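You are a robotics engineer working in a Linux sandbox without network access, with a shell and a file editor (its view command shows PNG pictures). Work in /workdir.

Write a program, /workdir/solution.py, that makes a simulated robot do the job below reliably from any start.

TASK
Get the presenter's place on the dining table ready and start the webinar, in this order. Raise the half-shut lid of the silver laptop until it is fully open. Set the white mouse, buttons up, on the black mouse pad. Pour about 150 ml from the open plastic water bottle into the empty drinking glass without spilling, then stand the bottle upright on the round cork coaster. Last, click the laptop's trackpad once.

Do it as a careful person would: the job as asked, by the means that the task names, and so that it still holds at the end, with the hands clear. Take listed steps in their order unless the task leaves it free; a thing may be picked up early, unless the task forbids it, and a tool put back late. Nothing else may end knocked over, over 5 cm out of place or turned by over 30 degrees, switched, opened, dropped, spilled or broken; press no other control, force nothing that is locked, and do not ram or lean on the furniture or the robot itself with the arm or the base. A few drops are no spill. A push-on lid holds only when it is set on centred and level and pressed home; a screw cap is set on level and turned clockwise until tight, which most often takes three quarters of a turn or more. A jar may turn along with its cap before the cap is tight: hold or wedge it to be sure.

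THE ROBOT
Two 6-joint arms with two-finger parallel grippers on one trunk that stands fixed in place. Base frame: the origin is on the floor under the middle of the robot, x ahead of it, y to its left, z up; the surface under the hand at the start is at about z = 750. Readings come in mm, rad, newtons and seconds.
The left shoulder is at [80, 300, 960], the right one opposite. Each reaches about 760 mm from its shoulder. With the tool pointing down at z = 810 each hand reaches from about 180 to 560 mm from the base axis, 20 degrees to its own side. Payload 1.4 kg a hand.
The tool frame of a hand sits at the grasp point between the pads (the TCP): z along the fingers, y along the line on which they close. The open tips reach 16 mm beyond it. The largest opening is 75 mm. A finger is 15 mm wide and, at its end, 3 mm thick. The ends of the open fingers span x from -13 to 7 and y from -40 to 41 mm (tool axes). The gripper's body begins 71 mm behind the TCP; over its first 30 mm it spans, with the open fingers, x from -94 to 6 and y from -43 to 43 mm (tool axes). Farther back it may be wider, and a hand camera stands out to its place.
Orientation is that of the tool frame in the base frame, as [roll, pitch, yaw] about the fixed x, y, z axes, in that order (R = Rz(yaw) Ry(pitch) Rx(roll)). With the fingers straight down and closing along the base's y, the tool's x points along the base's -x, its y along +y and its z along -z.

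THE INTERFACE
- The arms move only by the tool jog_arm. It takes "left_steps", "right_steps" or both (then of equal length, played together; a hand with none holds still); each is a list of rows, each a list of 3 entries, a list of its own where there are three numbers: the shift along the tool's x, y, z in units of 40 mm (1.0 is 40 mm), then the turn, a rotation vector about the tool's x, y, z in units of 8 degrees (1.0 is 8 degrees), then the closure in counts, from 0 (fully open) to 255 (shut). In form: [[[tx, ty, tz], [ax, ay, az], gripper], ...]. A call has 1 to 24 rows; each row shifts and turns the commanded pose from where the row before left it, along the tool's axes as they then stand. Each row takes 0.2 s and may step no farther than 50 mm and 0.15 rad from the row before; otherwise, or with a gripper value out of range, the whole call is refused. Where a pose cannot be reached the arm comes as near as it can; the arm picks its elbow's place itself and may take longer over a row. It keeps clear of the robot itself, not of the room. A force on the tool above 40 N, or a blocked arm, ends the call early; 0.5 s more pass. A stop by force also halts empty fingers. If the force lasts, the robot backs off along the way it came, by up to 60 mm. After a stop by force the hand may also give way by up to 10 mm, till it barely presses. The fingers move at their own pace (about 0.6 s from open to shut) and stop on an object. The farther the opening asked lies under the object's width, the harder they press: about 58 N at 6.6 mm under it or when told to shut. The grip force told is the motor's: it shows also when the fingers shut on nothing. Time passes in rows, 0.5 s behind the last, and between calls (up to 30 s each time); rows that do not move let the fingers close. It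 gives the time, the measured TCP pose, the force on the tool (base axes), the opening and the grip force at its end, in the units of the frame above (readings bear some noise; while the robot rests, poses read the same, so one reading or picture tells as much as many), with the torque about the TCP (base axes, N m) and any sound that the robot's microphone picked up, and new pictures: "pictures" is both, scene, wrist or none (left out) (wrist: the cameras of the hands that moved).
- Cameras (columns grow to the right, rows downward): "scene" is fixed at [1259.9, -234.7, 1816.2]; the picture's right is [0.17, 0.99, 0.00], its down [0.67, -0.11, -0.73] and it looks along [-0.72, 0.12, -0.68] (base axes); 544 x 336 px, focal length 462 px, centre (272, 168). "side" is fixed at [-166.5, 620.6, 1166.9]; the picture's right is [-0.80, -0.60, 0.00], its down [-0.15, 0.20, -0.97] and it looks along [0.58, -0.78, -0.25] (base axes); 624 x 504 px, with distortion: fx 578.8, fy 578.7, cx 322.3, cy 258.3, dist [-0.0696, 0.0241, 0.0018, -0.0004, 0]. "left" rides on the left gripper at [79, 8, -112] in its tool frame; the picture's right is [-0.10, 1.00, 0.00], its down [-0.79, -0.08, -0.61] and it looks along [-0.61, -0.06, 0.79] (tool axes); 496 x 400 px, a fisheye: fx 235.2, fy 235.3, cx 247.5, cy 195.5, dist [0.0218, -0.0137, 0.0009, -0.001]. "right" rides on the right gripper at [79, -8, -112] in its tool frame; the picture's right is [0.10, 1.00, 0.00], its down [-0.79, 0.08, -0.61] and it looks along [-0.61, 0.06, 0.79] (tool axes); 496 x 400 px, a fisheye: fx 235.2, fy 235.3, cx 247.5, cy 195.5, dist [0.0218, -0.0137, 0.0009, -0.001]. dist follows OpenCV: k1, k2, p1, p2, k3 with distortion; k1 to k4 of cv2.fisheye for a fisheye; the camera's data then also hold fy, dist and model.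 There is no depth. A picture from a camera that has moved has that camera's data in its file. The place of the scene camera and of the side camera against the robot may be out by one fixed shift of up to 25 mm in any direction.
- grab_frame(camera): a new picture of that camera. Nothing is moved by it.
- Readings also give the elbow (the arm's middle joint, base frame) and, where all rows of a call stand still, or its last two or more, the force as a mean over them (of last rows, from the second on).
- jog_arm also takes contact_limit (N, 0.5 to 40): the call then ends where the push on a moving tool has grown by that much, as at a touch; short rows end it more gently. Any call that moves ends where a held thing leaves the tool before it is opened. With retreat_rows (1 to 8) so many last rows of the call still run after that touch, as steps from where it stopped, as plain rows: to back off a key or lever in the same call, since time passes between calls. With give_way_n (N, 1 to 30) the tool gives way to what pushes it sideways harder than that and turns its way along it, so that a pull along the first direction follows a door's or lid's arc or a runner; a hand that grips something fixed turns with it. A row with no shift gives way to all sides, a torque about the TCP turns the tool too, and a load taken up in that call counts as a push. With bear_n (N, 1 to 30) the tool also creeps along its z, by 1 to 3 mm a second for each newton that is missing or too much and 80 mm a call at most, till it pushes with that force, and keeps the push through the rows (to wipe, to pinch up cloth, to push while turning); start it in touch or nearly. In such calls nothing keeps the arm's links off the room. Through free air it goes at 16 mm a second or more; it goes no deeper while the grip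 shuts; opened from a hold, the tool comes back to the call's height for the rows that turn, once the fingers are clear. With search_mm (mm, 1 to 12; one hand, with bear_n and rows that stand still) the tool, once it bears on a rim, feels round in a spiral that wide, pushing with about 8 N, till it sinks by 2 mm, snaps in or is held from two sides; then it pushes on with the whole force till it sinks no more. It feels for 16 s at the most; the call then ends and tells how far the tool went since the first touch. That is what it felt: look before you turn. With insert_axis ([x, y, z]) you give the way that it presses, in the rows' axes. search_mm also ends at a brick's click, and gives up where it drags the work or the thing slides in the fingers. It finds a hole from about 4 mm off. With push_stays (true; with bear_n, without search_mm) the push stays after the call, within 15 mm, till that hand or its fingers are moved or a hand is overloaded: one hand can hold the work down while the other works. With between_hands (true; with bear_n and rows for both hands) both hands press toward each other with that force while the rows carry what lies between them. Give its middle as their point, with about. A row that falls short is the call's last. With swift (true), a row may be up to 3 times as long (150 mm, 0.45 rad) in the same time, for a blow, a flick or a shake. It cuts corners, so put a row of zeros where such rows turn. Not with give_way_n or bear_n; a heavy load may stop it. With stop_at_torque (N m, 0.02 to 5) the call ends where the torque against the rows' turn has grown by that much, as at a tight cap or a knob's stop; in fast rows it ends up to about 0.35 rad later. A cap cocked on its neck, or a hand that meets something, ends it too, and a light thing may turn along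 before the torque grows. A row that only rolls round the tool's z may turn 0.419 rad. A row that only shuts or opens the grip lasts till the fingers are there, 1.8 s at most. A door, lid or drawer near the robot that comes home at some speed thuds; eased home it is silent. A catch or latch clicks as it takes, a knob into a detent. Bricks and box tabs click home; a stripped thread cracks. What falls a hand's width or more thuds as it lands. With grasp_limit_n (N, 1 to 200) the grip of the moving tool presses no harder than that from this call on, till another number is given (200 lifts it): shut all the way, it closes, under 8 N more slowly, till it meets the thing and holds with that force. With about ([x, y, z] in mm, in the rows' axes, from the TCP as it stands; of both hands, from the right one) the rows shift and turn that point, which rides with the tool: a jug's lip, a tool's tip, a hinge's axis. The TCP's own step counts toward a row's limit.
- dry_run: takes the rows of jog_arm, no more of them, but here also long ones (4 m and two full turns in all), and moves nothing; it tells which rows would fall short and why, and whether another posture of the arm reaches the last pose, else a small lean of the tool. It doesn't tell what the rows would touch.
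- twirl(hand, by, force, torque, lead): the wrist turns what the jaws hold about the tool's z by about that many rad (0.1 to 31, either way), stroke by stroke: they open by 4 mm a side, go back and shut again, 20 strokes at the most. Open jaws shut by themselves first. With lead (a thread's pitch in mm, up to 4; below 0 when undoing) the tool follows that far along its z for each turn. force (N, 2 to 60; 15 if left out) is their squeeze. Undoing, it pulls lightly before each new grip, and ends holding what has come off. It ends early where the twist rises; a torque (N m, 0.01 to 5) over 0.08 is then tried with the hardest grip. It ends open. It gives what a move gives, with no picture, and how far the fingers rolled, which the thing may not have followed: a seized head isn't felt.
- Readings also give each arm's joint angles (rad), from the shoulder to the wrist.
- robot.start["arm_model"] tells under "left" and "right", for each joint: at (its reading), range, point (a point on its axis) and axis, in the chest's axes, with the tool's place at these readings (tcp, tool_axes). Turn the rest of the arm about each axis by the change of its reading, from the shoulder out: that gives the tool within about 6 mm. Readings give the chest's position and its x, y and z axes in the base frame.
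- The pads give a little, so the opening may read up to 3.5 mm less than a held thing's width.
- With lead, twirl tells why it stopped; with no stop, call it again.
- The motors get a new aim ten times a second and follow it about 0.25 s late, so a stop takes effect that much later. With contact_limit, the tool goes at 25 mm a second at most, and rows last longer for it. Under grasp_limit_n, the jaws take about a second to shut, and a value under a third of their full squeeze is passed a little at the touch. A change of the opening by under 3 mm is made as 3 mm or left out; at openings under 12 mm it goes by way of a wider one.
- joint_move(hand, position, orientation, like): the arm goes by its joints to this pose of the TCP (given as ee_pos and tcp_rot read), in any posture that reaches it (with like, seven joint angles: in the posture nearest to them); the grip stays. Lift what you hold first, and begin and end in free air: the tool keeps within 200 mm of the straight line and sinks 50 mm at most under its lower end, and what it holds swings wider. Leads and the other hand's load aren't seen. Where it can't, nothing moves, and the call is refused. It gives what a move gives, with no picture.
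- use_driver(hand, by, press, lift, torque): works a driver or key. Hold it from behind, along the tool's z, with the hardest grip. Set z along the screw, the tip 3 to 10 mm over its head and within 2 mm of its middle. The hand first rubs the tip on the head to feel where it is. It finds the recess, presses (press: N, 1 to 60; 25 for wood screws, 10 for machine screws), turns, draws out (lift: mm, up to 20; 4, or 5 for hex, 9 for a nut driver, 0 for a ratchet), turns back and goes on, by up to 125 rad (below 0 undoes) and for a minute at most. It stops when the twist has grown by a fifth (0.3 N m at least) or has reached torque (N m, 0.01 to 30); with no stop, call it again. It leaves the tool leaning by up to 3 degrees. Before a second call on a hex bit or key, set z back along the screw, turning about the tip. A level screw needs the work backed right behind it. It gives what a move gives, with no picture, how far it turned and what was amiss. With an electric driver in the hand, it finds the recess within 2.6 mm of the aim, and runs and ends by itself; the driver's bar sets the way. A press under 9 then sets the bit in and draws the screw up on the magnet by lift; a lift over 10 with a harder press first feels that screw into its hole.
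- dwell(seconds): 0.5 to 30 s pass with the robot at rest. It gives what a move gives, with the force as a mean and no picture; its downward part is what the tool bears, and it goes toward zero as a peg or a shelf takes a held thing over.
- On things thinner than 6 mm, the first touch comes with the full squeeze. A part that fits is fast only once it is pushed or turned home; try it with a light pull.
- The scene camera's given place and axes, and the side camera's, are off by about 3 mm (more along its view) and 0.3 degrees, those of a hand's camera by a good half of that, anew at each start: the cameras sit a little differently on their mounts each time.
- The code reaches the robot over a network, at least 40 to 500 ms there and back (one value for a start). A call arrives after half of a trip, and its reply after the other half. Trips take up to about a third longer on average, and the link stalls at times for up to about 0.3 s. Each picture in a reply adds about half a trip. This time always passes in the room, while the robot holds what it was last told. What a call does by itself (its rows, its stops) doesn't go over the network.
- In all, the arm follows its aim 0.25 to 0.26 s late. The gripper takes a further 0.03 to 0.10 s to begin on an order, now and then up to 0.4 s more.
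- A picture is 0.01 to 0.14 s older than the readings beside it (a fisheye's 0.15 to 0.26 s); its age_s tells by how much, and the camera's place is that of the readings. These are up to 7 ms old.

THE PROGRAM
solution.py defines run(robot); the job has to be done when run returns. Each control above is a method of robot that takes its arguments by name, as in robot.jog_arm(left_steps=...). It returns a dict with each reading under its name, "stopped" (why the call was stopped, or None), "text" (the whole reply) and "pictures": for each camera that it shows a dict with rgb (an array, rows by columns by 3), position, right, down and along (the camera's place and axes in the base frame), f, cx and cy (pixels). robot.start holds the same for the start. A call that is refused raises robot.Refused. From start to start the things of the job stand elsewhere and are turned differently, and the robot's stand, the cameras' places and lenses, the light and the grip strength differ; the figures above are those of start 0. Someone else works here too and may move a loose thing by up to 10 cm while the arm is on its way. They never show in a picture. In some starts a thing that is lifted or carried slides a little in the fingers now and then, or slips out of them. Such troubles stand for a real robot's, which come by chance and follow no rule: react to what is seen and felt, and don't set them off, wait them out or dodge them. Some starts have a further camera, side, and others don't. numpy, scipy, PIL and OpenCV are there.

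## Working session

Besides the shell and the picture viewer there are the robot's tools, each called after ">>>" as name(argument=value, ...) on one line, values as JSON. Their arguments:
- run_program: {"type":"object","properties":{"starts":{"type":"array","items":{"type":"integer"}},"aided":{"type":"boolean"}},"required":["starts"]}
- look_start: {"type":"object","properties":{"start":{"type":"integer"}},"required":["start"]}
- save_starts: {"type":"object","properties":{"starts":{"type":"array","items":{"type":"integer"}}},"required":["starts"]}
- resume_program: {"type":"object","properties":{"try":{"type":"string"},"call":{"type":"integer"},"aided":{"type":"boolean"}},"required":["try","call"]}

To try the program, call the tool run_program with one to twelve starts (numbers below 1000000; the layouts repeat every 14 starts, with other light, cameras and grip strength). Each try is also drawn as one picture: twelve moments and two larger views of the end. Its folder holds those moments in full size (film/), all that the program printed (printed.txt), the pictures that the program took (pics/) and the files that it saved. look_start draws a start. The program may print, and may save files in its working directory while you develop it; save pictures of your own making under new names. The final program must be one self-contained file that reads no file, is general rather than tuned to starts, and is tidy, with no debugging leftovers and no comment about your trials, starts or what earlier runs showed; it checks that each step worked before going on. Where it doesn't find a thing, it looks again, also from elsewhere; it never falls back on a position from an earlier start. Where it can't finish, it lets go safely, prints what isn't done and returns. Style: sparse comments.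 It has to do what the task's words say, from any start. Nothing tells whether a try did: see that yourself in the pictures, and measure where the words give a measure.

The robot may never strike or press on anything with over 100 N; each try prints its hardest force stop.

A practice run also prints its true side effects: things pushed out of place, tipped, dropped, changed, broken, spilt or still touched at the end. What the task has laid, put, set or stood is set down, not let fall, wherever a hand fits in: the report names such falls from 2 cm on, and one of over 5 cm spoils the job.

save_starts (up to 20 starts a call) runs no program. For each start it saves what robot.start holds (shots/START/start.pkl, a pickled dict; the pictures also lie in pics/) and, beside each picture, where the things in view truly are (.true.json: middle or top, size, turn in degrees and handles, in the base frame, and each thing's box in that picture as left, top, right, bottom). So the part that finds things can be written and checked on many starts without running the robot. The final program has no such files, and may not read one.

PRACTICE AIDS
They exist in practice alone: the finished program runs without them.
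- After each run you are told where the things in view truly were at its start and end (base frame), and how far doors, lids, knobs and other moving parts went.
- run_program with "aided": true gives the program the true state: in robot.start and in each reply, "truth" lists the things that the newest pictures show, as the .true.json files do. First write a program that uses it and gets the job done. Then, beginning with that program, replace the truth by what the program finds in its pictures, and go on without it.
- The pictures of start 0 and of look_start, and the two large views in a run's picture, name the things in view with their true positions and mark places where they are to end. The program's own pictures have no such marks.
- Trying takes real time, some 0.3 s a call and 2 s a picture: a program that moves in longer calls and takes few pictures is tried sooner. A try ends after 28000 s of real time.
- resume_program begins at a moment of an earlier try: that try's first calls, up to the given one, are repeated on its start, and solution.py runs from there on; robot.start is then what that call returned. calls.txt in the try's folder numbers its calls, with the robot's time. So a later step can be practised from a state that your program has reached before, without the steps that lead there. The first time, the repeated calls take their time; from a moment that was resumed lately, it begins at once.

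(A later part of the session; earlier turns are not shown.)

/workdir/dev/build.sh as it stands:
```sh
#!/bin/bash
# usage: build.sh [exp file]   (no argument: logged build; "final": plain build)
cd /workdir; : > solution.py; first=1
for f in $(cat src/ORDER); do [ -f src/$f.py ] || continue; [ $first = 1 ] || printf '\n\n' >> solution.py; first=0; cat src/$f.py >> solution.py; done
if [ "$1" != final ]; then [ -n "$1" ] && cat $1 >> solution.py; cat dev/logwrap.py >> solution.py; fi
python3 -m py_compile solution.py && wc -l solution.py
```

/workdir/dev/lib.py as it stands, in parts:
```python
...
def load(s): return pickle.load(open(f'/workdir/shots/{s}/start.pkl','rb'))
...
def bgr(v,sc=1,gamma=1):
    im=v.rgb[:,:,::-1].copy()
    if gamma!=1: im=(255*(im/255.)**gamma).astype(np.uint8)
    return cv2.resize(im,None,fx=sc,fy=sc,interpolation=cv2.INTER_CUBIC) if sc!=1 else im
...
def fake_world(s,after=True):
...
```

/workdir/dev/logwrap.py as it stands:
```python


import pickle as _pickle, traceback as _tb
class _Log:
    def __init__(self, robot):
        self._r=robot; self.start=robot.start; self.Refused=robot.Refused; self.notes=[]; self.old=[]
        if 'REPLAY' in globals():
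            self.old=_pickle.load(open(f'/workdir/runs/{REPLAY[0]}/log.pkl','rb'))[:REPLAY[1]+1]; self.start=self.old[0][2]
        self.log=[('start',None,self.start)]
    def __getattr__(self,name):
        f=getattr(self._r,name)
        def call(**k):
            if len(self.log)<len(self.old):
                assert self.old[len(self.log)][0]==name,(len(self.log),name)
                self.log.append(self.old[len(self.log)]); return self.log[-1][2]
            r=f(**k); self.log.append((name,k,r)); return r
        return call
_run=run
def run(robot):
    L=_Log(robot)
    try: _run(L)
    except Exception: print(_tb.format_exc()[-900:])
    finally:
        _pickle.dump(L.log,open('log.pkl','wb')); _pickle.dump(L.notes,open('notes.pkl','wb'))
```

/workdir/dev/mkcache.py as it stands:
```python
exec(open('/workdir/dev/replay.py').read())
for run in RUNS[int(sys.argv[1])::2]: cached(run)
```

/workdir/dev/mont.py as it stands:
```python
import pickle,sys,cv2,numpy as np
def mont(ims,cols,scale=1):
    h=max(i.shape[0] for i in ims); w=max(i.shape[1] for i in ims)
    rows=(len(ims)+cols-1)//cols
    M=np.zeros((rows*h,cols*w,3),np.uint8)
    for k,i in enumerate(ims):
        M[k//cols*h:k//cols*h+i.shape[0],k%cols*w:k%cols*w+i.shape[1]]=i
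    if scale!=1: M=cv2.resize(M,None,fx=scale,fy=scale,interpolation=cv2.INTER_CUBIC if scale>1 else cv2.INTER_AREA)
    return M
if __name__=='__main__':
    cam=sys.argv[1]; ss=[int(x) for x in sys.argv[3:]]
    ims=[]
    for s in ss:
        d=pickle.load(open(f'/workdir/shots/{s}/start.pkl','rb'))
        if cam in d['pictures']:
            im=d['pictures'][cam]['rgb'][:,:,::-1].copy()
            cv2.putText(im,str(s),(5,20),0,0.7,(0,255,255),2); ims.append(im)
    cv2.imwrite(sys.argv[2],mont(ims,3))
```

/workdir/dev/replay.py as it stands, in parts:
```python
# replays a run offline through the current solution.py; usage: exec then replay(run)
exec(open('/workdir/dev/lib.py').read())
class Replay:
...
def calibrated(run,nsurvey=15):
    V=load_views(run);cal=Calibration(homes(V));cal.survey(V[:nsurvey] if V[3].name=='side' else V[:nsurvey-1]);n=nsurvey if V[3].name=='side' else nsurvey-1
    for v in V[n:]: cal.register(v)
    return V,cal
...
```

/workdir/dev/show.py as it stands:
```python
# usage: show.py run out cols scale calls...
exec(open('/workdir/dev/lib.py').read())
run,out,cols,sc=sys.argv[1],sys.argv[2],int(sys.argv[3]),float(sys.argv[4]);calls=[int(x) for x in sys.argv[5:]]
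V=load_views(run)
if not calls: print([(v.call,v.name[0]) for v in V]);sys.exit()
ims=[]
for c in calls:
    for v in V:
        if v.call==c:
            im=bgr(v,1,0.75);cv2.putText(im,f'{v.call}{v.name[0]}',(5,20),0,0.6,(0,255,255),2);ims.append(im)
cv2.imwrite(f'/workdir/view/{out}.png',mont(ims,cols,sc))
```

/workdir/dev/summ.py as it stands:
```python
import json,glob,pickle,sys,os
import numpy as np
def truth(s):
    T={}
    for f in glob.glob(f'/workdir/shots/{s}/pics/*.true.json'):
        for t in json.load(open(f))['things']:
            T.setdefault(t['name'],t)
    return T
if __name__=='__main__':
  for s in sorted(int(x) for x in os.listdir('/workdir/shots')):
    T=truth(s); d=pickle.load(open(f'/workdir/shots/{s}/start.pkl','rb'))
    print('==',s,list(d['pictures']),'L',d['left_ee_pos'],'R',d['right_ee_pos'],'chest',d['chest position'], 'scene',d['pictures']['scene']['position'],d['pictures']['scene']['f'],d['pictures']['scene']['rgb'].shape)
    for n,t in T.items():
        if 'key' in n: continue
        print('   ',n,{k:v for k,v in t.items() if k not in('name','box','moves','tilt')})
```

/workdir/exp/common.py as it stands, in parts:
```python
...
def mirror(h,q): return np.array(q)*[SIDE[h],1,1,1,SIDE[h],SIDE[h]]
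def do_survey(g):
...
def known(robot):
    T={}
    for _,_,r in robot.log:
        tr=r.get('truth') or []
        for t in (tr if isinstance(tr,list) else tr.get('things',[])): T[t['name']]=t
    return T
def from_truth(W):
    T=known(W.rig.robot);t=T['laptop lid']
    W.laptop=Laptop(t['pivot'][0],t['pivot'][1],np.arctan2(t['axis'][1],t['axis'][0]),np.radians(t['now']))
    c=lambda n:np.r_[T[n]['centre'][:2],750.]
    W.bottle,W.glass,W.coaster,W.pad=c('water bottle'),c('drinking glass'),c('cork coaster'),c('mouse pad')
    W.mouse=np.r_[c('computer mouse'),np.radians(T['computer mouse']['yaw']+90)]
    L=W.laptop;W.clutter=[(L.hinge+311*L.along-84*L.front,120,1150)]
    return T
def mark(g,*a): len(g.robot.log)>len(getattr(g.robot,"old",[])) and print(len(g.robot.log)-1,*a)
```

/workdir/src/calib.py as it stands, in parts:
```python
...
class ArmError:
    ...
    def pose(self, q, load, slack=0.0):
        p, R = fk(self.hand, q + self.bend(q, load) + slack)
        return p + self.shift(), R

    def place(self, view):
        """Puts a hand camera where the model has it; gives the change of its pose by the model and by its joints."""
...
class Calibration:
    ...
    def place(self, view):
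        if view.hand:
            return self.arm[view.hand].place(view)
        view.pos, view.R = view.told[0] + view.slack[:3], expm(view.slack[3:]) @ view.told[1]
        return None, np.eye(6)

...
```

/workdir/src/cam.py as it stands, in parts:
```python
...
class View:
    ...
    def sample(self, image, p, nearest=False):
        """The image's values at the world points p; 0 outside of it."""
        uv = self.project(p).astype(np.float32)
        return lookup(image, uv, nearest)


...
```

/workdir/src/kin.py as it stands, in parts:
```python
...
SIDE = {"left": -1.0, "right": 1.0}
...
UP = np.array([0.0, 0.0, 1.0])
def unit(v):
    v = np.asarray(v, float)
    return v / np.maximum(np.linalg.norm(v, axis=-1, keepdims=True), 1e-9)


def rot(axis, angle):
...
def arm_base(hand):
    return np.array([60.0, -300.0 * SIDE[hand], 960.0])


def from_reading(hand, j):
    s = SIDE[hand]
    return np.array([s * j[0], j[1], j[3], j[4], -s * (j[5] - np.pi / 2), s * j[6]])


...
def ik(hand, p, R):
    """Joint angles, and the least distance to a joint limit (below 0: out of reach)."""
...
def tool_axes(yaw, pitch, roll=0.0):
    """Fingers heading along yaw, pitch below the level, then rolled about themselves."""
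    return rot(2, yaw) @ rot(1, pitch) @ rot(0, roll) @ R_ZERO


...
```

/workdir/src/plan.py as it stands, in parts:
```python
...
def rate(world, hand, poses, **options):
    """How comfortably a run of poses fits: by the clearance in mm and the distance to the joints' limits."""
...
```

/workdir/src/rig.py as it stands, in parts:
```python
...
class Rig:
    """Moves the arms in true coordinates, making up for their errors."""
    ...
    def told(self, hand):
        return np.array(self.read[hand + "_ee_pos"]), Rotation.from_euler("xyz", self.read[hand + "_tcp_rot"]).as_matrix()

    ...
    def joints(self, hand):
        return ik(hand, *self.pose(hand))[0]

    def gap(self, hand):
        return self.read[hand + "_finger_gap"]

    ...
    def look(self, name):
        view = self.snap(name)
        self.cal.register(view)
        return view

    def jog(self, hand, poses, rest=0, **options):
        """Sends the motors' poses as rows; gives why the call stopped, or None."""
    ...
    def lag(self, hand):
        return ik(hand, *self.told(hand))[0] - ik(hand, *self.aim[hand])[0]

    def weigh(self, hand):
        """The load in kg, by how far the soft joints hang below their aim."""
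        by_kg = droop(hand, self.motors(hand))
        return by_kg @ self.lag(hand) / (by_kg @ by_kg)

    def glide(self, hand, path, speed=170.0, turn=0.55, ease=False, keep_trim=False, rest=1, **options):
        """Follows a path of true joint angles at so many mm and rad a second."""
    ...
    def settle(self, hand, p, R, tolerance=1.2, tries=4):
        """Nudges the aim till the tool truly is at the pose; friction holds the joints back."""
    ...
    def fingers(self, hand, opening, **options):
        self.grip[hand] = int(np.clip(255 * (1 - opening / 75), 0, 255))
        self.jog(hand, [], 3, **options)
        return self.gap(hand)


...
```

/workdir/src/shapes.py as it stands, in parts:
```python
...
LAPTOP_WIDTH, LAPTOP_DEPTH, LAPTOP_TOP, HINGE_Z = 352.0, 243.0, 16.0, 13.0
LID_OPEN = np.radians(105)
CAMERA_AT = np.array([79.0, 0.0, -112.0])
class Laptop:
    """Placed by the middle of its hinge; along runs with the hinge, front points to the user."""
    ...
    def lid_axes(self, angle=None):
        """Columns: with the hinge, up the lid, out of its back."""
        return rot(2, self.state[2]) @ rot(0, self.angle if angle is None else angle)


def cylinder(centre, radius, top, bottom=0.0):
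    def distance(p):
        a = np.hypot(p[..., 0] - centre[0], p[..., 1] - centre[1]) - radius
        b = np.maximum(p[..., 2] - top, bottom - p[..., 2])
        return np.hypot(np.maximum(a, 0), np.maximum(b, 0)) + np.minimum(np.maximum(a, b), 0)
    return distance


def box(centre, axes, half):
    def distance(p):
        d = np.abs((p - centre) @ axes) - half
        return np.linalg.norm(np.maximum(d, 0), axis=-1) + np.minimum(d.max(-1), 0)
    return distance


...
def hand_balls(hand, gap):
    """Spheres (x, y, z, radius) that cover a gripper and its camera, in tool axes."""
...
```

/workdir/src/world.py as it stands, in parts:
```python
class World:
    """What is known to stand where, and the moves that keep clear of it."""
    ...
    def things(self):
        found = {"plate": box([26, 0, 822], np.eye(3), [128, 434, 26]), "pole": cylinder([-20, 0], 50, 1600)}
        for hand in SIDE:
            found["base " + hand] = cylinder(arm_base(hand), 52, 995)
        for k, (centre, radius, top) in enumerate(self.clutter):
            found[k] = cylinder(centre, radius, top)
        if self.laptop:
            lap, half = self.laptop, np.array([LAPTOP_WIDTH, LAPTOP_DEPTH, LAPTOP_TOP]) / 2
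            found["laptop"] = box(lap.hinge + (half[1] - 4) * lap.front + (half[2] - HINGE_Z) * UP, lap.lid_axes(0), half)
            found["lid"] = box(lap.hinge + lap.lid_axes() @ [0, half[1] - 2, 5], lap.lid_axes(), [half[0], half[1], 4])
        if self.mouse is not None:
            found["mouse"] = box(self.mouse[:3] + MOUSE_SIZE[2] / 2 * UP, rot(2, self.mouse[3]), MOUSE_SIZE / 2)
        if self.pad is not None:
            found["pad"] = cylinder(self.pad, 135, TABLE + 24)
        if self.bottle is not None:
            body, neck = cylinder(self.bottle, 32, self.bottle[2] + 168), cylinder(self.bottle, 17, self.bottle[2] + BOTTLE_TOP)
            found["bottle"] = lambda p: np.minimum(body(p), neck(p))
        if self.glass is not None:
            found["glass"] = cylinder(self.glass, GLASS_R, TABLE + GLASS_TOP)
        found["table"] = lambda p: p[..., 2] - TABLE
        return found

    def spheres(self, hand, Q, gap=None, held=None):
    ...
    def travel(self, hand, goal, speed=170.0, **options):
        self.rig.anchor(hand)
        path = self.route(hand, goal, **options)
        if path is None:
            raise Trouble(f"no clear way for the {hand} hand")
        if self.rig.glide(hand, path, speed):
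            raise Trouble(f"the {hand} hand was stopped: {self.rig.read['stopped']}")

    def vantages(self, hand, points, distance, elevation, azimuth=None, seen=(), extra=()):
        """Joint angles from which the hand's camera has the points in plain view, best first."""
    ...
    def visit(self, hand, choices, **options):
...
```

```bash
cd /workdir; python3 - <<'E'
import re
s=open('src/shapes.py').read()
s=s.replace('''        return rot(2, self.state[2]) @ rot(0, self.angle if angle is None else angle)
''','''        return rot(2, self.state[2]) @ rot(0, self.angle if angle is None else angle)

    def base(self):
        half = np.array([LAPTOP_WIDTH, LAPTOP_DEPTH, LAPTOP_TOP]) / 2
        return box(self.hinge + (half[1] - 4) * self.front + (half[2] - HINGE_Z) * UP, self.lid_axes(0), half)

    def lid(self, angle=None):
        axes = self.lid_axes(angle)
        return box(self.hinge + axes @ [0, LAPTOP_DEPTH / 2 - 2, 5], axes, [LAPTOP_WIDTH / 2, LAPTOP_DEPTH / 2, 4])
''')
open('src/shapes.py','w').write(s)
s=open('src/world.py').read()
a=s.index('            lap, half = self.laptop');b=s.index('        if self.mouse is not None')
s=s[:a]+'            found["laptop"], found["lid"] = self.laptop.base(), self.laptop.lid()\n'+s[b:]
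open('src/world.py','w').write(s)
E
cat >> src/plan.py <<'E'


def fork_poses(laptop, fork, angles, back=0.0):
    """The tool's poses with a corner of the lid between the parted fingers."""
    end, slant, flip = fork
    inward, across = -np.array([end * np.cos(slant), np.sin(slant), 0]), flip * UP
    at = np.array([end * (LAPTOP_WIDTH / 2 - 28), LAPTOP_DEPTH - 30, 5]) - np.multiply.outer(back, inward)
    axes = laptop.lid_axes(np.atleast_1d(angles))
    p = laptop.hinge + (axes @ at[..., None])[..., 0]
    return p, np.broadcast_to(axes @ np.stack([np.cross(across, inward), across, inward], -1), (len(p), 3, 3))


def rank_forks(world, hand):
    laptop, way, found = world.laptop, np.linspace(0, 110, 5), []
    for fork in itertools.product((-1, 1), np.radians(np.arange(-15, 91, 15)), (-1, 1)):
        stages = [(fork_poses(laptop, fork, np.linspace(laptop.angle, LID_OPEN + 0.12, 10)), []),
                  (fork_poses(laptop, fork, laptop.angle, way), []), (fork_poses(laptop, fork, LID_OPEN, way), [])]
        found.append((min(rate(world, hand, poses, skip=("lid",), gap=FORK_GAP) for poses, _ in stages) - 2 * abs(fork[1] - 0.3), fork))
    return sorted(found, reverse=True)


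def mouse_pose(place, lean):
    """Fingers across a mouse that lies at place (x, y, z, heading), leaning along it."""
    return place[:3] + MOUSE_GRIP_Z * UP, tool_axes(place[3], np.pi / 2 - lean)


def from_above(pose, height=90.0):
    return pose[0] + np.linspace(height, 0, 5)[:, None] * UP, np.repeat(pose[1][None], 5, 0)


def rank_mouse_moves(world, hand, goal):
    options = dict(skip=("mouse", "pad"), gap=75, slack={"table": 25})
    found = []
    for flip, lean in itertools.product((0, np.pi), np.radians([0, 12, 24, -12])):
        start = world.mouse + [0, 0, 0, flip]
        pick = from_above(mouse_pose(start, lean))
        score = rate(world, hand, pick, **options) - 12 * abs(lean)
        for heading in np.radians(np.arange(0, 360, 15)) if score > -50 else ():
            put = from_above(mouse_pose(np.r_[goal, heading], lean))
            swing = abs(ik(hand, *put)[0][0, 5] - ik(hand, *pick)[0][0, 5])
            found.append((min(score, rate(world, hand, put, **options) - 12 * abs(lean)) + 0.05 * score - 0.5 * swing, flip, lean, heading))
    return sorted(found, reverse=True)


def press_poses(spot, axes, heights):
    """The tool's poses that put the lowest corner of the shut fingertips over the spot."""
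    corners = np.array([[x, y, 15.5] for x in (-5, 7) for y in (-3, 3)]) @ axes.T
    low = corners[corners[:, 2] < corners[:, 2].min() + 1].mean(0)
    return spot - low + np.multiply.outer(heights, UP), np.repeat(axes[None], len(heights), 0)


def rank_presses(world, hand):
    laptop, found = world.laptop, []
    for off in (0, -15, -30, 15, 30):
        spot = laptop.hinge + TRACKPAD_AT * laptop.front + off * laptop.along + (LAPTOP_TOP - HINGE_Z) * UP
        out = spot - arm_base(hand)
        for turn, pitch, roll in itertools.product(np.radians([-20, 0, 20]), np.radians(np.arange(30, 91, 6)), np.radians([0, -90, 90, -45, 45])):
            axes = tool_axes(np.arctan2(out[1], out[0]) + turn, pitch, roll)
            poses = press_poses(spot, axes, np.array([70, 35, 0, -15]))
            if ik(hand, *poses)[1].min() > 0.04:
                heel = world.spheres(hand, ik(hand, *poses)[0][2:3], 0)
                room = min((laptop.base()(heel[0][0]) - heel[1])[np.linalg.norm(heel[0][0] - spot, axis=1) > 32].min(), 15)
                score = rate(world, hand, poses, skip=("laptop", "table"), gap=0)
                found.append((score + 1.5 * room + 4 * pitch - 0.15 * abs(off) - 3 * abs(turn) - abs(roll), spot, axes))
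    return sorted(found, key=lambda f: -f[0])
E
sed -i 's/^LID_OPEN = np.radians(105)/LID_OPEN, TRACKPAD_AT = np.radians(105), 187.0\nFORK_GAP, MOUSE_GRIP_Z = 44.0, 20.0/' src/shapes.py
cat > dev/t_plan2.py <<'E'
exec(open('/workdir/dev/lib.py').read())
for s in range(14):
    W=fake_world(s,False);t=time.time();out=[]
    for h in SIDE:
        f=rank_forks(W,h)[0];out.append((h[0],round(f[0],1),f[1][0],round(np.degrees(f[1][1])),f[1][2]))
    W.laptop=Laptop(*W.laptop.state[:3],LID_OPEN)
    for h in SIDE:
        m=rank_mouse_moves(W,h,W.pad+[0,0,3]);out.append((h[0],round(m[0][0],1),*np.degrees(m[0][1:]).round().tolist()) if m else None)
    W.mouse[:2]=W.pad[:2]
    p=rank_presses(W,'left')
    if p: sc,spot,ax=p[0];out.append((round(sc,1),round((spot-W.laptop.hinge)@W.laptop.along),'pitch',round(np.degrees(np.arcsin(-ax[2,2]))),ax[2,:2].round(2).tolist()))
    print(s,str(out).replace('np.float64',''),round(time.time()-t,1))
E
python3 dev/t_plan2.py
```

```text
0 [('l', (29.9), -1, 15, -1), ('r', (-100.1), 1, 15, 1), ('l', (29.8), 0.0, 0.0, 75.0), ('r', (10.8), 0.0, 24.0, 60.0), ((56.0), 0, 'pitch', 54, [-0.42, 0.42])] 0.9
1 [('l', (28.3), -1, 30, -1), ('r', (-100.1), 1, 15, 1), ('l', (0.0), 0.0, 24.0, 255.0), ('r', (23.8), 180.0, 24.0, 60.0), ((57.4), 0, 'pitch', 66, [-0.41, 0.0])] 1.0
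2 [('l', (28.7), -1, 30, -1), ('r', (-100.1), 1, 15, 1), ('l', (24.6), 180.0, -12.0, 90.0), ('r', (-99.0), 180.0, 0.0, 45.0), ((57.5), 0, 'pitch', 66, [-0.41, 0.0])] 1.1
3 [('l', (29.4), -1, 15, -1), ('r', (-100.1), 1, 15, 1), ('l', (29.9), 0.0, 0.0, 240.0), ('r', (3.5), 180.0, 24.0, 60.0), ((56.1), 0, 'pitch', 54, [-0.59, 0.0])] 0.9
4 [('l', (29.8), -1, 15, -1), ('r', (-100.1), 1, 15, 1), ('l', (30.2), 0.0, 0.0, 60.0), ('r', (-99.2), 0.0, 0.0, 45.0), ((55.1), 0, 'pitch', 42, [-0.53, 0.53])] 0.7
5 [('l', (29.8), -1, 15, -1), ('r', (-100.1), 1, 15, 1), ('l', (10.9), 180.0, 12.0, 30.0), ('r', (-99.5), 180.0, 0.0, 15.0), ((55.1), 0, 'pitch', 42, [-0.53, 0.53])] 0.6
6 [('l', (29.9), -1, 15, -1), ('r', (-100.1), 1, 15, 1), ('l', (27.4), 180.0, 0.0, 0.0), ('r', (9.8), 180.0, -12.0, 165.0), ((56.0), 0, 'pitch', 54, [-0.42, 0.42])] 0.8
7 [('l', (29.4), -1, 15, -1), ('r', (-100.1), 1, 15, 1), ('l', (19.3), 180.0, 24.0, 45.0), ('r', (-100.4), 180.0, 0.0, 30.0), ((55.1), 0, 'pitch', 42, [-0.53, 0.53])] 0.7
8 [('l', (29.4), -1, 15, -1), ('r', (-100.1), 1, 15, 1), ('l', (29.9), 0.0, 0.0, 240.0), ('r', (3.4), 180.0, 24.0, 60.0), ((56.1), 0, 'pitch', 54, [-0.59, 0.0])] 0.8
9 [('l', (30.4), -1, 15, -1), ('r', (-100.1), 1, 15, 1), ('l', (-7.3), 0.0, 12.0, 15.0), ('r', (-100.3), 0.0, 0.0, 0.0), ((53.4), 0, 'pitch', 36, [-0.57, 0.57])] 0.4
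10 [('l', (29.2), -1, 30, -1), ('r', (-100.1), 1, 15, 1), ('l', (27.6), 180.0, 12.0, 315.0), ('r', (-98.6), 0.0, 0.0, 120.0), ((56.0), 0, 'pitch', 54, [-0.59, 0.0])] 0.9
11 [('l', (29.9), -1, 15, -1), ('r', (-100.1), 1, 15, 1), ('l', (29.9), 0.0, 0.0, 75.0), ('r', (15.3), 0.0, 24.0, 60.0), ((56.0), 0, 'pitch', 54, [-0.42, 0.42])] 0.9
12 [('l', (29.8), -1, 15, -1), ('r', (-100.1), 1, 15, 1), ('l', (16.7), 0.0, 0.0, 15.0), ('r', (-99.1), 180.0, 0.0, 165.0), ((55.1), 0, 'pitch', 42, [-0.53, 0.53])] 0.7
13 [('l', (29.4), -1, 15, -1), ('r', (-100.1), 1, 15, 1), ('l', (-2.4), 0.0, 0.0, 45.0), ('r', (-100.2), 0.0, 0.0, 15.0), ((55.1), 0, 'pitch', 42, [-0.53, 0.53])] 0.7
```

```bash
cd /workdir; python3 - <<'E'
s=open('src/plan.py').read()
a=s.index('def mouse_pose');b=s.index('def press_poses')
s=s[:a]+'''def mouse_pose(place, hold):
    """Fingers across a mouse that lies at place (x, y, z, heading); hold: end, lean along and across, shift along."""
    end, lean, cant, shift = hold
    turn = rot(2, place[3] + end)
    return place[:3] + turn @ [shift, 0, MOUSE_GRIP_Z], turn @ rot(0, cant) @ tool_axes(0, np.pi / 2 - lean)


def from_above(pose, height=100.0):
    way = unit(UP - pose[1][:, 2])
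    return pose[0] + np.linspace(height, 0, 5)[:, None] * way, np.repeat(pose[1][None], 5, 0)


def rate_mouse(world, hand, place, hold):
    return rate(world, hand, from_above(mouse_pose(place, hold)), skip=("mouse", "pad"), gap=72, slack={"table": 25})


def rank_mouse_puts(world, hand, goal, hold, roll):
    places = [np.r_[goal, heading] for heading in np.radians(np.arange(0, 360, 15))]
    scores = [rate_mouse(world, hand, place, hold) - 0.5 * abs(ik(hand, *mouse_pose(place, hold))[0][5] - roll) for place in places]
    return sorted(zip(scores, places), key=lambda f: -f[0])


def rank_mouse_holds(world, hand, goal):
    picks = []
    for hold in itertools.product((0, np.pi), np.radians(np.arange(-45, 28, 9)), np.radians([0, -8, 8]), (0, -12, 12)):
        picks.append((rate_mouse(world, hand, world.mouse, hold) - 8 * abs(hold[1]) - 40 * abs(hold[2]) - 0.25 * abs(hold[3]), hold))
    found = []
    for score, hold in sorted(picks, reverse=True)[:8]:
        put = rank_mouse_puts(world, hand, goal, hold, ik(hand, *mouse_pose(world.mouse, hold))[0][5])[0][0]
        found.append((min(score, put + 10) + 0.05 * put, hold))
    return sorted(found, reverse=True)


'''+s[b:]
open('src/plan.py','w').write(s)
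E
cat > dev/t_plan2.py <<'E'
exec(open('/workdir/dev/lib.py').read())
for s in range(14):
    W=fake_world(s,False);t=time.time();out=[]
    W.laptop=Laptop(*W.laptop.state[:3],LID_OPEN)
    for h in SIDE:
        sc,hold=rank_mouse_holds(W,h,W.pad+[0,0,3])[0];out.append((h[0],round(sc,1),*np.degrees(hold[:3]).round().tolist(),hold[3]))
        if h=='left':
            Q,m=ik(h,*from_above(mouse_pose(W.mouse,hold)));c,r=W.spheres(h,Q,72)
            out.append({n:int((d(c)-r).min()) for n,d in W.things().items() if (d(c)-r).min()<30 and n not in('mouse','table','base left')});out.append(round(m.min(),2))
    print(s,str(out).replace('np.float64',''),round(time.time()-t,1))
E
python3 dev/t_plan2.py
```

```text
0 [('l', (29.8), 0.0, 0.0, 0.0, 0), {}, (0.39), ('r', (24.8), 0.0, 18.0, 0.0, 12)] 0.5
1 [('l', (22.0), 180.0, 0.0, -8.0, 0), {'lid': 23, 'pad': 15}, (0.33), ('r', (26.6), 180.0, 27.0, 0.0, 0)] 0.3
2 [('l', (29.2), 180.0, -9.0, 0.0, 0), {'lid': 29}, (0.61), ('r', (-95.0), 180.0, 0.0, -8.0, 0)] 0.5
3 [('l', (30.4), 0.0, 0.0, 0.0, 0), {}, (0.5), ('r', (26.6), 180.0, 27.0, 0.0, 0)] 0.4
4 [('l', (30.1), 180.0, 0.0, 0.0, 0), {}, (0.45), ('r', (26.1), 0.0, 27.0, 0.0, 0)] 0.4
5 [('l', (19.8), 180.0, 18.0, -8.0, 0), {'glass': 22}, (0.82), ('r', (19.5), 180.0, 27.0, -8.0, 0)] 0.3
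6 [('l', (29.1), 180.0, 9.0, 0.0, 0), {'plate': 28}, (0.52), ('r', (23.1), 180.0, 0.0, -8.0, 0)] 0.4
7 [('l', (24.5), 180.0, 27.0, 0.0, 0), {'glass': 23}, (0.88), ('r', (-95.1), 180.0, 27.0, -8.0, -12)] 0.3
8 [('l', (30.4), 0.0, 0.0, 0.0, 0), {}, (0.51), ('r', (26.6), 180.0, 27.0, 0.0, 0)] 0.4
9 [('l', (1.0), 0.0, 0.0, -8.0, 0), {'lid': 10, 'pad': 23, 'glass': 4}, (0.12), ('r', (-95.0), 0.0, 27.0, -8.0, 0)] 0.3
10 [('l', (29.1), 180.0, 9.0, 0.0, 0), {}, (0.68), ('r', (-95.0), 0.0, -9.0, 0.0, 12)] 0.4
11 [('l', (29.8), 0.0, 0.0, 0.0, 0), {}, (0.37), ('r', (26.8), 0.0, 18.0, 0.0, 0)] 0.4
12 [('l', (22.5), 0.0, 0.0, -8.0, 0), {'glass': 24}, (0.32), ('r', (20.9), 180.0, -36.0, 0.0, 0)] 0.4
13 [('l', (5.2), 0.0, -9.0, -8.0, 12), {'lid': 13, 'glass': 11}, (0.37), ('r', (-95.0), 0.0, 18.0, -8.0, 0)] 0.3
```

```bash
cd /workdir; cat dev/grip.py; ls view | head -80; python3 dev/show.py 007_start4 x 1 1
```

```text
exec(open('/workdir/dev/lib.py').read())
V=load_views('004_start9');C=Calibration();C.survey(V[:15]);ims=[]
L=[v for v in V[15:] if v.hand=='left']
for v in V[15:]: C.register(v)
out=[]
for v in L:
    p,R=C.arm['right'].pose(from_reading('right',v.reading['right_joint angles']),0)
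    c=R.T@(v.pos-p);print(c,v.reading['right_finger_gap'])
    # plane through the roll axis, facing the camera best
    if abs(c[1])>abs(c[0]): A=np.array([1.,0,0]);o=np.zeros(3);lab='x'
    else: A=np.array([0,1.,0]);o=np.array([-30.,0,0]);lab='y'
    u,w=np.meshgrid(np.arange(-150,130,.6),np.arange(-290,40,.6))
    P=p+(o+u[...,None]*A+w[...,None]*UP)@R.T
    im=v.sample(bgr(v,1,.55),P)
    for a in range(-150,130,25): cv2.line(im,(int((a+150)/.6),0),(int((a+150)/.6),im.shape[0]),(0,255,0) if a else (0,0,255),1) if a%50==0 else None;cv2.putText(im,str(a),(int((a+150)/.6),10),0,.35,(0,0,255))
    for a in range(-250,40,50): cv2.line(im,(0,int((a+290)/.6)),(im.shape[1],int((a+290)/.6)),(0,255,0),1);cv2.putText(im,str(a),(0,int((a+290)/.6)),0,.35,(0,0,255))
    cv2.putText(im,lab+str(c.round()),(20,30),0,.5,(255,0,0),2);ims.append(im);out.append((v,p,R))
cv2.imwrite('view/a.png',mont(ims,4))
a.png
b.png
[(0, 's'), (0, 'r'), (0, 'l'), (0, 's'), (3, 'l'), (5, 'l'), (7, 'l'), (9, 'l'), (11, 'l'), (15, 'r'), (17, 'r'), (19, 'r'), (21, 'r'), (23, 'r'), (25, 's'), (27, 'r'), (29, 'r'), (33, 'r'), (36, 'r'), (42, 'r'), (45, 'r'), (47, 'r'), (49, 'l'), (51, 'l'), (52, 'r'), (54, 'l'), (55, 'r'), (57, 'l'), (58, 'r'), (60, 'l'), (61, 'r'), (63, 'l'), (64, 'r'), (69, 'l'), (73, 'l'), (76, 'l'), (79, 'l'), (84, 'l'), (87, 'l'), (90, 'l'), (95, 'l'), (98, 'l'), (101, 'l'), (104, 'l'), (107, 'l'), (110, 'l'), (113, 'l'), (118, 'l'), (121, 'l'), (124, 'l'), (126, 'l'), (128, 'l'), (130, 'l'), (132, 'l'), (134, 'l'), (136, 'l'), (138, 'l'), (140, 'l'), (142, 'l'), (144, 'l'), (145, 's'), (146, 's')]
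```

```bash
cd /workdir; cat > dev/grip2.py <<'E'
exec(open('/workdir/dev/replay.py').read())
V,C=calibrated('004_start9');ims=[]
for v in [v for v in V[15:] if v.hand=='left']:
    p,R=C.arm['right'].pose(from_reading('right',v.reading['right_joint angles']),0)
    c=R.T@(v.pos-p);gap=v.reading['right_finger_gap'];print(c,gap)
    if abs(c[1])>abs(c[0]): A=np.array([1.,0,0]);o=np.zeros(3);lab='x'
    else: A=np.array([0,1.,0]);o=np.array([-30.,0,0]);lab='y'
    u,w=np.meshgrid(np.arange(-130,130,.6),np.arange(-230,40,.6))
    P=p+(o+u[...,None]*A+w[...,None]*UP)@R.T
    im=v.sample(bgr(v,1,.55),P).copy()
    n=np.cross(A,UP)
    for x,y,z,r in hand_balls('right',gap):
        b=np.array([x,y,z]);t=((o-c)@n)/((b-c)@n);q=c+t*(b-c)-o
        cv2.circle(im,(int((q@A+130)/.6),int((q[2]+230)/.6)),int(r*t/.6),(0,255,0),1)
    cv2.putText(im,lab+str(c.round())+str(gap),(20,30),0,.5,(255,0,0),2);ims.append(im)
cv2.imwrite('view/a.png',mont(ims[:8],4))
E
python3 dev/grip2.py
```

```text
[-30.466 346.299 -32.6  ] 75.0
[-26.734 346.117 -32.539] 0.0
[-346.813  -29.718  -32.221] 75.0
[-346.257  -30.687  -32.76 ] 0.0
[345.963  32.002 -32.361] 74.8
[346.609  29.097 -32.218] 0.0
[-101.452  183.055  271.969] 74.8
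[-101.246  181.264  272.463] 14.6
```

View /workdir/view/a.png

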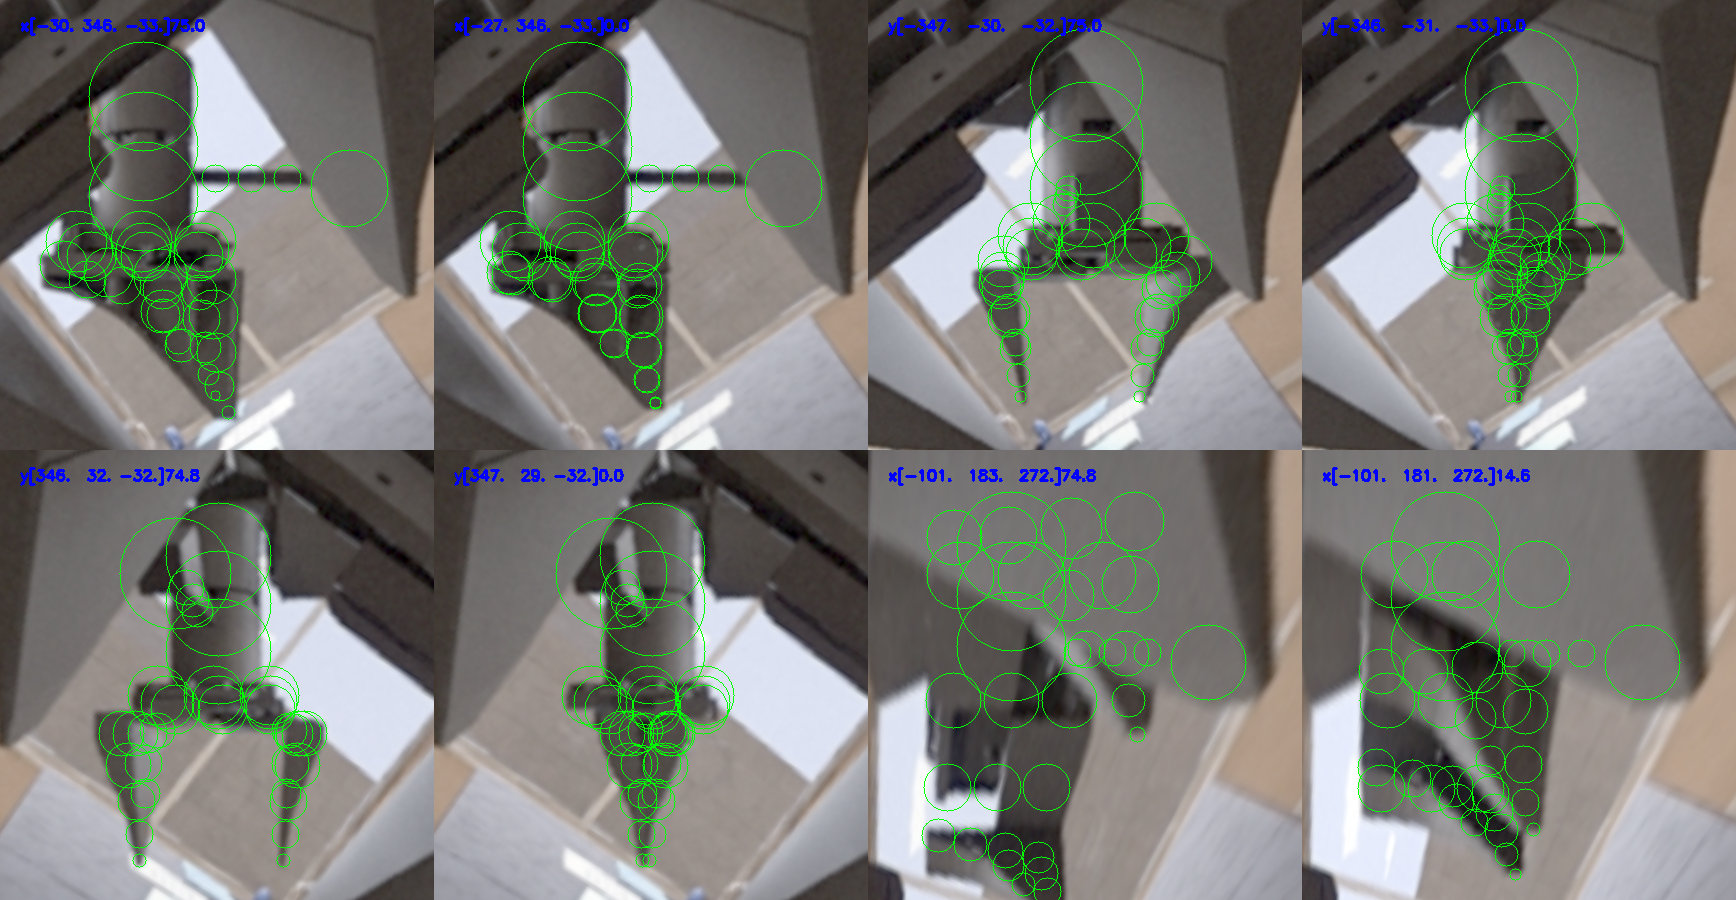

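```bash
cd /workdir; sed -i 's/np.radians(np.arange(-45, 28, 9))/np.radians(np.arange(-27, 46, 9))/' src/plan.py; python3 dev/t_plan2.py
```

```text
0 [('l', (29.8), 0.0, 0.0, 0.0, 0), {}, (0.39), ('r', (24.8), 0.0, 18.0, 0.0, 12)] 0.5
1 [('l', (22.0), 180.0, 0.0, -8.0, 0), {'lid': 23, 'pad': 15}, (0.33), ('r', (26.6), 180.0, 27.0, 0.0, 0)] 0.4
2 [('l', (29.2), 180.0, -9.0, 0.0, 0), {'lid': 29}, (0.61), ('r', (-95.0), 180.0, 0.0, -8.0, 0)] 0.5
3 [('l', (30.4), 0.0, 0.0, 0.0, 0), {}, (0.5), ('r', (26.6), 180.0, 27.0, 0.0, 0)] 0.4
4 [('l', (30.1), 180.0, 0.0, 0.0, 0), {}, (0.45), ('r', (26.1), 0.0, 27.0, 0.0, 0)] 0.4
5 [('l', (19.8), 180.0, 18.0, -8.0, 0), {'glass': 22}, (0.82), ('r', (19.5), 180.0, 27.0, -8.0, 0)] 0.4
6 [('l', (29.1), 180.0, 9.0, 0.0, 0), {'plate': 28}, (0.52), ('r', (23.1), 180.0, 0.0, -8.0, 0)] 0.4
7 [('l', (25.4), 180.0, 36.0, 0.0, 0), {}, (1.01), ('r', (24.2), 180.0, 45.0, 0.0, 0)] 0.3
8 [('l', (30.4), 0.0, 0.0, 0.0, 0), {}, (0.51), ('r', (26.6), 180.0, 27.0, 0.0, 0)] 0.4
9 [('l', (2.1), 0.0, 45.0, -8.0, -12), {'pad': 14, 'glass': 12}, (0.88), ('r', (2.1), 0.0, 45.0, -8.0, -12)] 0.3
10 [('l', (29.1), 180.0, 9.0, 0.0, 0), {}, (0.68), ('r', (-95.0), 0.0, -9.0, 0.0, 12)] 0.4
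11 [('l', (29.8), 0.0, 0.0, 0.0, 0), {}, (0.37), ('r', (26.8), 0.0, 18.0, 0.0, 0)] 0.5
12 [('l', (22.5), 0.0, 0.0, -8.0, 0), {'glass': 24}, (0.32), ('r', (19.0), 180.0, -27.0, 0.0, 12)] 0.4
13 [('l', (5.2), 0.0, -9.0, -8.0, 12), {'lid': 13, 'glass': 11}, (0.37), ('r', (1.6), 0.0, 36.0, -8.0, 0)] 0.4
```

```bash
cd /workdir; cat > dev/a16.py <<'E'
exec(open('/workdir/dev/lib.py').read())
for s in (9,13):
    W=fake_world(s,False);W.laptop=Laptop(*W.laptop.state[:3],LID_OPEN);print(W.mouse,W.glass)
    for h in ('left',):
      for end in (0,np.pi):
        for lean in (-27,-9,9,27,45):
          for sh in(-12,12):
            hold=(end,np.radians(lean),0,sh)
            Q,m=ik(h,*from_above(mouse_pose(W.mouse,hold)));c,r=W.spheres(h,Q,70)
            if m.min()>0:print(h,int(end),lean,sh,round(m.min(),2),{n:(int((d(c)-r).min()),int((d(c)-r).min(0).argmin())) for n,d in W.things().items() if (d(c)-r).min()<30 and n not in('mouse','table','base left')})
E
python3 dev/a16.py
```

```text
[427.     -6.    750.     -0.244] [402. -96. 750.]
left 0 9 -12 0.44 {'pad': (24, 13), 'glass': (-2, 20)}
left 0 9 12 0.34 {'lid': (24, 27), 'glass': (-2, 20)}
left 0 27 -12 0.97 {'pad': (22, 13), 'glass': (-2, 22)}
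left 0 27 12 0.94 {'pad': (28, 13), 'glass': (-3, 20)}
left 0 45 -12 0.97 {'pad': (20, 13), 'glass': (1, 24)}
left 0 45 12 1.06 {'pad': (25, 17), 'glass': (-2, 22)}
[347.    22.   750.     0.07] [355. -73. 750.]
left 0 -9 -12 0.27 {'glass': (-2, 20)}
left 0 -9 12 0.2 {'lid': (29, 27), 'glass': (4, 20)}
left 0 9 -12 0.61 {'glass': (0, 22)}
left 0 9 12 0.58 {'glass': (-1, 20)}
left 0 27 -12 0.9 {'plate': (26, 43), 'glass': (0, 22)}
left 0 27 12 0.9 {'glass': (-1, 20)}
left 0 45 -12 0.83 {'plate': (-4, 43), 'glass': (3, 24)}
left 0 45 12 0.86 {'plate': (14, 43), 'glass': (0, 22)}
left 3 -27 12 0.0 {'glass': (13, 17)}
```

```bash
cd /workdir; python3 - <<'E'
s=open('src/plan.py').read()
s=s.replace("(0, -12, 12)):","(0, -12, 12, -24, 24)):").replace("- 8 * abs(hold[1]) - 40 * abs(hold[2]) - 0.25 * abs(hold[3])","- 6 * abs(hold[1]) - 35 * abs(hold[2]) - 0.17 * abs(hold[3])").replace("gap=72,","gap=70,")
s=s.replace("[shift, 0, MOUSE_GRIP_Z]","[shift, 0, MOUSE_GRIP_Z + 20 * abs(cant) - 4 * abs(lean)]")
open('src/plan.py','w').write(s)
E
python3 dev/t_plan2.py
cat > exp/e8.py <<'E'
def park(W,h): W.travel(h,mirror(h,[-0.3,-0.5,1.95,1.2,0,0]))
def run(robot):
    g=Rig(robot); do_survey(g); W=World(g); T=from_truth(W); h='left'; L=W.laptop
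    sc,fork=rank_forks(W,h)[0]
    P,R=fork_poses(L,fork,L.angle,np.linspace(110,0,6));Q=ik(h,P,R)[0]
    W.travel(h,Q[0]); g.fingers(h,FORK_GAP); g.settle(h,P[0],R[0]); v=g.look(h); mark(g,'pre',v.matched)
    g.glide(h,[g.joints(h)]+list(Q[1:]),70,keep_trim=True); g.settle(h,P[-1],R[-1]); g.look(h)
    def state():
        p,R=g.pose(h);d=p-L.hinge;lag=g.told(h)[0]-g.aim[h][0];a=np.arctan2(d[2],d@L.front);n=L.lid_axes(a)[:,2]
        g.robot.grab_frame(camera='scene');t=known(robot)['laptop lid']
        return 'tcp %.1f r %.0f lag %.1f F %.1f lid %.1f'%(np.degrees(a),np.hypot(d[2],d@L.front),lag@n,np.array(g.read['left_contact_force'])@n,t['now']),t['pivot'],t['axis']
    print(*state());a0=np.degrees(L.angle)
    for a in (60,80,100,106,109,112,115,118):
        g.glide(h,[g.joints(h)]+list(ik(h,*fork_poses(L,fork,np.radians(np.linspace(a0,a,5)[1:])))[0]),60,0.3,keep_trim=True);a0=a
        print(a,*state(),g.read['stopped'],[l for l in g.read['text'].split('\n') if 'ound' in l or 'icro' in l])
    g.glide(h,[g.joints(h)]+list(ik(h,*fork_poses(L,fork,np.radians([112,106])))[0]),40,0.3,keep_trim=True);print(*state())
    P,R=fork_poses(L,fork,np.radians(106),np.linspace(0,110,6))
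    g.glide(h,[g.joints(h)]+list(ik(h,P,R)[0][1:]),70,keep_trim=True);g.fingers(h,75);g.look(h);print(*state())
    from_truth(W)
    c=W.mouse[:3];W.visit(h,W.vantages(h,np.array([c,c+[0,0,27]]),200,1.1,seen=('mouse',)));g.look(h);from_truth(W)
    goal=W.pad+rot(2,np.radians(T['mouse pad']['yaw']))@[-7,-14,3]
    sc,hold=rank_mouse_holds(W,h,goal)[0];print(sc,hold)
    P,R=from_above(mouse_pose(W.mouse,hold));Q=ik(h,P,R)[0]
    W.travel(h,Q[0]);g.settle(h,P[0],R[0]);g.look(h);t=known(robot)['computer mouse'];print(t['centre'],t['yaw'])
    if np.linalg.norm(np.array(t['centre'][:2])-W.mouse[:2])>3: print('moved');return
    g.fingers(h,70)
    g.glide(h,[g.joints(h)]+list(Q[1:4]),60,keep_trim=True);g.settle(h,P[3],R[3])
    g.glide(h,[g.joints(h),Q[4]],30,keep_trim=True);print('err',g.settle(h,P[4],R[4]))
    print('gap',g.fingers(h,0,grasp_limit_n=20));g.jog(h,[],3);print(g.gap(h),g.read['left_grasp_force']);g.look(h)
    g.load[h]=0.09;g.glide(h,[g.joints(h)]+list(Q[3::-1]),70,keep_trim=True);g.look(h);t=known(robot)['computer mouse'];print(g.gap(h),t['centre'],t['yaw'],t['tilt'],g.weigh(h))
    p,Rm=mouse_pose(W.mouse,hold);W.held[h]=np.array([np.r_[Rm.T@(W.mouse[:3]+rot(2,W.mouse[3])@[x,0,14]-p),30] for x in(-24,0,24)]);W.mouse=None
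    sc,place=rank_mouse_puts(W,h,goal,hold,g.joints(h)[5])[0]
    P,R=from_above(mouse_pose(place,hold));Q=ik(h,P,R)[0]
    W.travel(h,Q[0]);g.settle(h,P[0],R[0]);g.look(h)
    g.glide(h,[g.joints(h)]+list(Q[1:4]),60,keep_trim=True);g.settle(h,P[3],R[3])
    for dz in (10,4,0,-4,-8):
        g.glide(h,[g.joints(h),ik(h,P[4]+dz*UP,R[4])[0]],25,keep_trim=True,rest=2);print(dz,round(g.pose(h)[0][2]-P[4][2],1),g.read['left_contact_force'][2],end='; ')
    g.glide(h,[g.joints(h),ik(h,P[4]-3*UP,R[4])[0]],25,keep_trim=True);g.load[h]=0;g.fingers(h,72);W.held[h]=np.zeros((0,4))
    g.glide(h,[g.joints(h)]+list(Q[3::-1]),70);g.fingers(h,75);g.look(h);t=known(robot)['computer mouse'];print(t['centre'],t['yaw'],t['tilt'],t['foot_top_z'],place)
    W.mouse=place;L=W.laptop
    W.visit(h,W.vantages(h,np.array([L.hinge+187*L.front,L.hinge+100*L.front]),300,0.9,seen=('laptop',)));g.look(h)
    sc,spot,ax=rank_presses(W,h)[0];P,R=press_poses(spot,ax,np.array([70,35,10.]));Q=ik(h,P,R)[0]
    g.fingers(h,0,grasp_limit_n=20);W.travel(h,Q[0]);g.settle(h,P[0],R[0]);g.look(h)
    g.glide(h,[g.joints(h)]+list(Q[1:]),50,keep_trim=True);g.settle(h,P[2],R[2])
    for dz in (5,0,-4,-8,-12,-16,-20):
        p,_=press_poses(spot,ax,np.array([dz]));aim=g.aim[h]
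        g.jog(h,[(aim[0]-(5 if dz>=0 else 4)*UP,aim[1])],2,pictures='wrist');t=known(robot).get('trackpad',{})
        print(dz,round(g.pose(h)[0][2]-p[0][2]+dz,1),g.read['left_contact_force'][2],t.get('now'),[l for l in g.read['text'].split('\n') if 'ound' in l or 'icro' in l],end='; ')
    g.glide(h,[g.joints(h),Q[1],Q[0]],70);print(g.read['text'][-400:]);g.fingers(h,75);park(W,h)
E
cat exp/common.py exp/e8.py > exp/_t.py; dev/build.sh exp/_t.py
```

```text
0 [('l', (29.8), 0.0, 0.0, 0.0, 0), {}, (0.39), ('r', (26.4), 0.0, 18.0, 0.0, 12)] 0.6
1 [('l', (23.3), 180.0, 0.0, -8.0, 0), {'lid': 23, 'pad': 17}, (0.33), ('r', (27.5), 180.0, 27.0, 0.0, 0)] 0.5
2 [('l', (29.5), 180.0, -9.0, 0.0, 0), {'lid': 29}, (0.61), ('r', (-95.0), 180.0, 0.0, -8.0, -12)] 0.6
3 [('l', (30.4), 0.0, 0.0, 0.0, 0), {}, (0.5), ('r', (27.5), 180.0, 27.0, 0.0, 0)] 0.5
4 [('l', (30.1), 180.0, 0.0, 0.0, 0), {}, (0.45), ('r', (26.9), 0.0, 27.0, 0.0, 0)] 0.6
5 [('l', (22.3), 180.0, 27.0, -8.0, 0), {'plate': 29, 'glass': 24}, (1.01), ('r', (22.2), 180.0, 27.0, -8.0, 0)] 0.5
6 [('l', (29.4), 180.0, 9.0, 0.0, 0), {'plate': 28}, (0.52), ('r', (24.4), 180.0, 0.0, -8.0, 0)] 0.6
7 [('l', (26.5), 180.0, 36.0, 0.0, 0), {}, (1.01), ('r', (25.6), 180.0, 45.0, 0.0, 0)] 0.4
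8 [('l', (30.4), 0.0, 0.0, 0.0, 0), {}, (0.51), ('r', (27.5), 180.0, 27.0, 0.0, 0)] 0.5
9 [('l', (7.6), 0.0, 45.0, -8.0, -24), {'pad': 13, 'glass': 15}, (0.84), ('r', (7.6), 0.0, 45.0, -8.0, -24)] 0.4
10 [('l', (29.4), 180.0, 9.0, 0.0, 0), {}, (0.68), ('r', (-95.0), 0.0, -9.0, 0.0, 12)] 0.5
11 [('l', (29.8), 0.0, 0.0, 0.0, 0), {}, (0.37), ('r', (27.2), 0.0, 18.0, 0.0, 0)] 0.6
12 [('l', (24.4), 0.0, 9.0, -8.0, 0), {'glass': 25}, (0.61), ('r', (19.8), 180.0, -27.0, 0.0, 12)] 0.5
13 [('l', (9.6), 0.0, -9.0, 0.0, 24), {'lid': 22, 'bottle': 29, 'glass': 11}, (0.16), ('r', (4.6), 0.0, 36.0, -8.0, 0)] 0.4
991 solution.py
```

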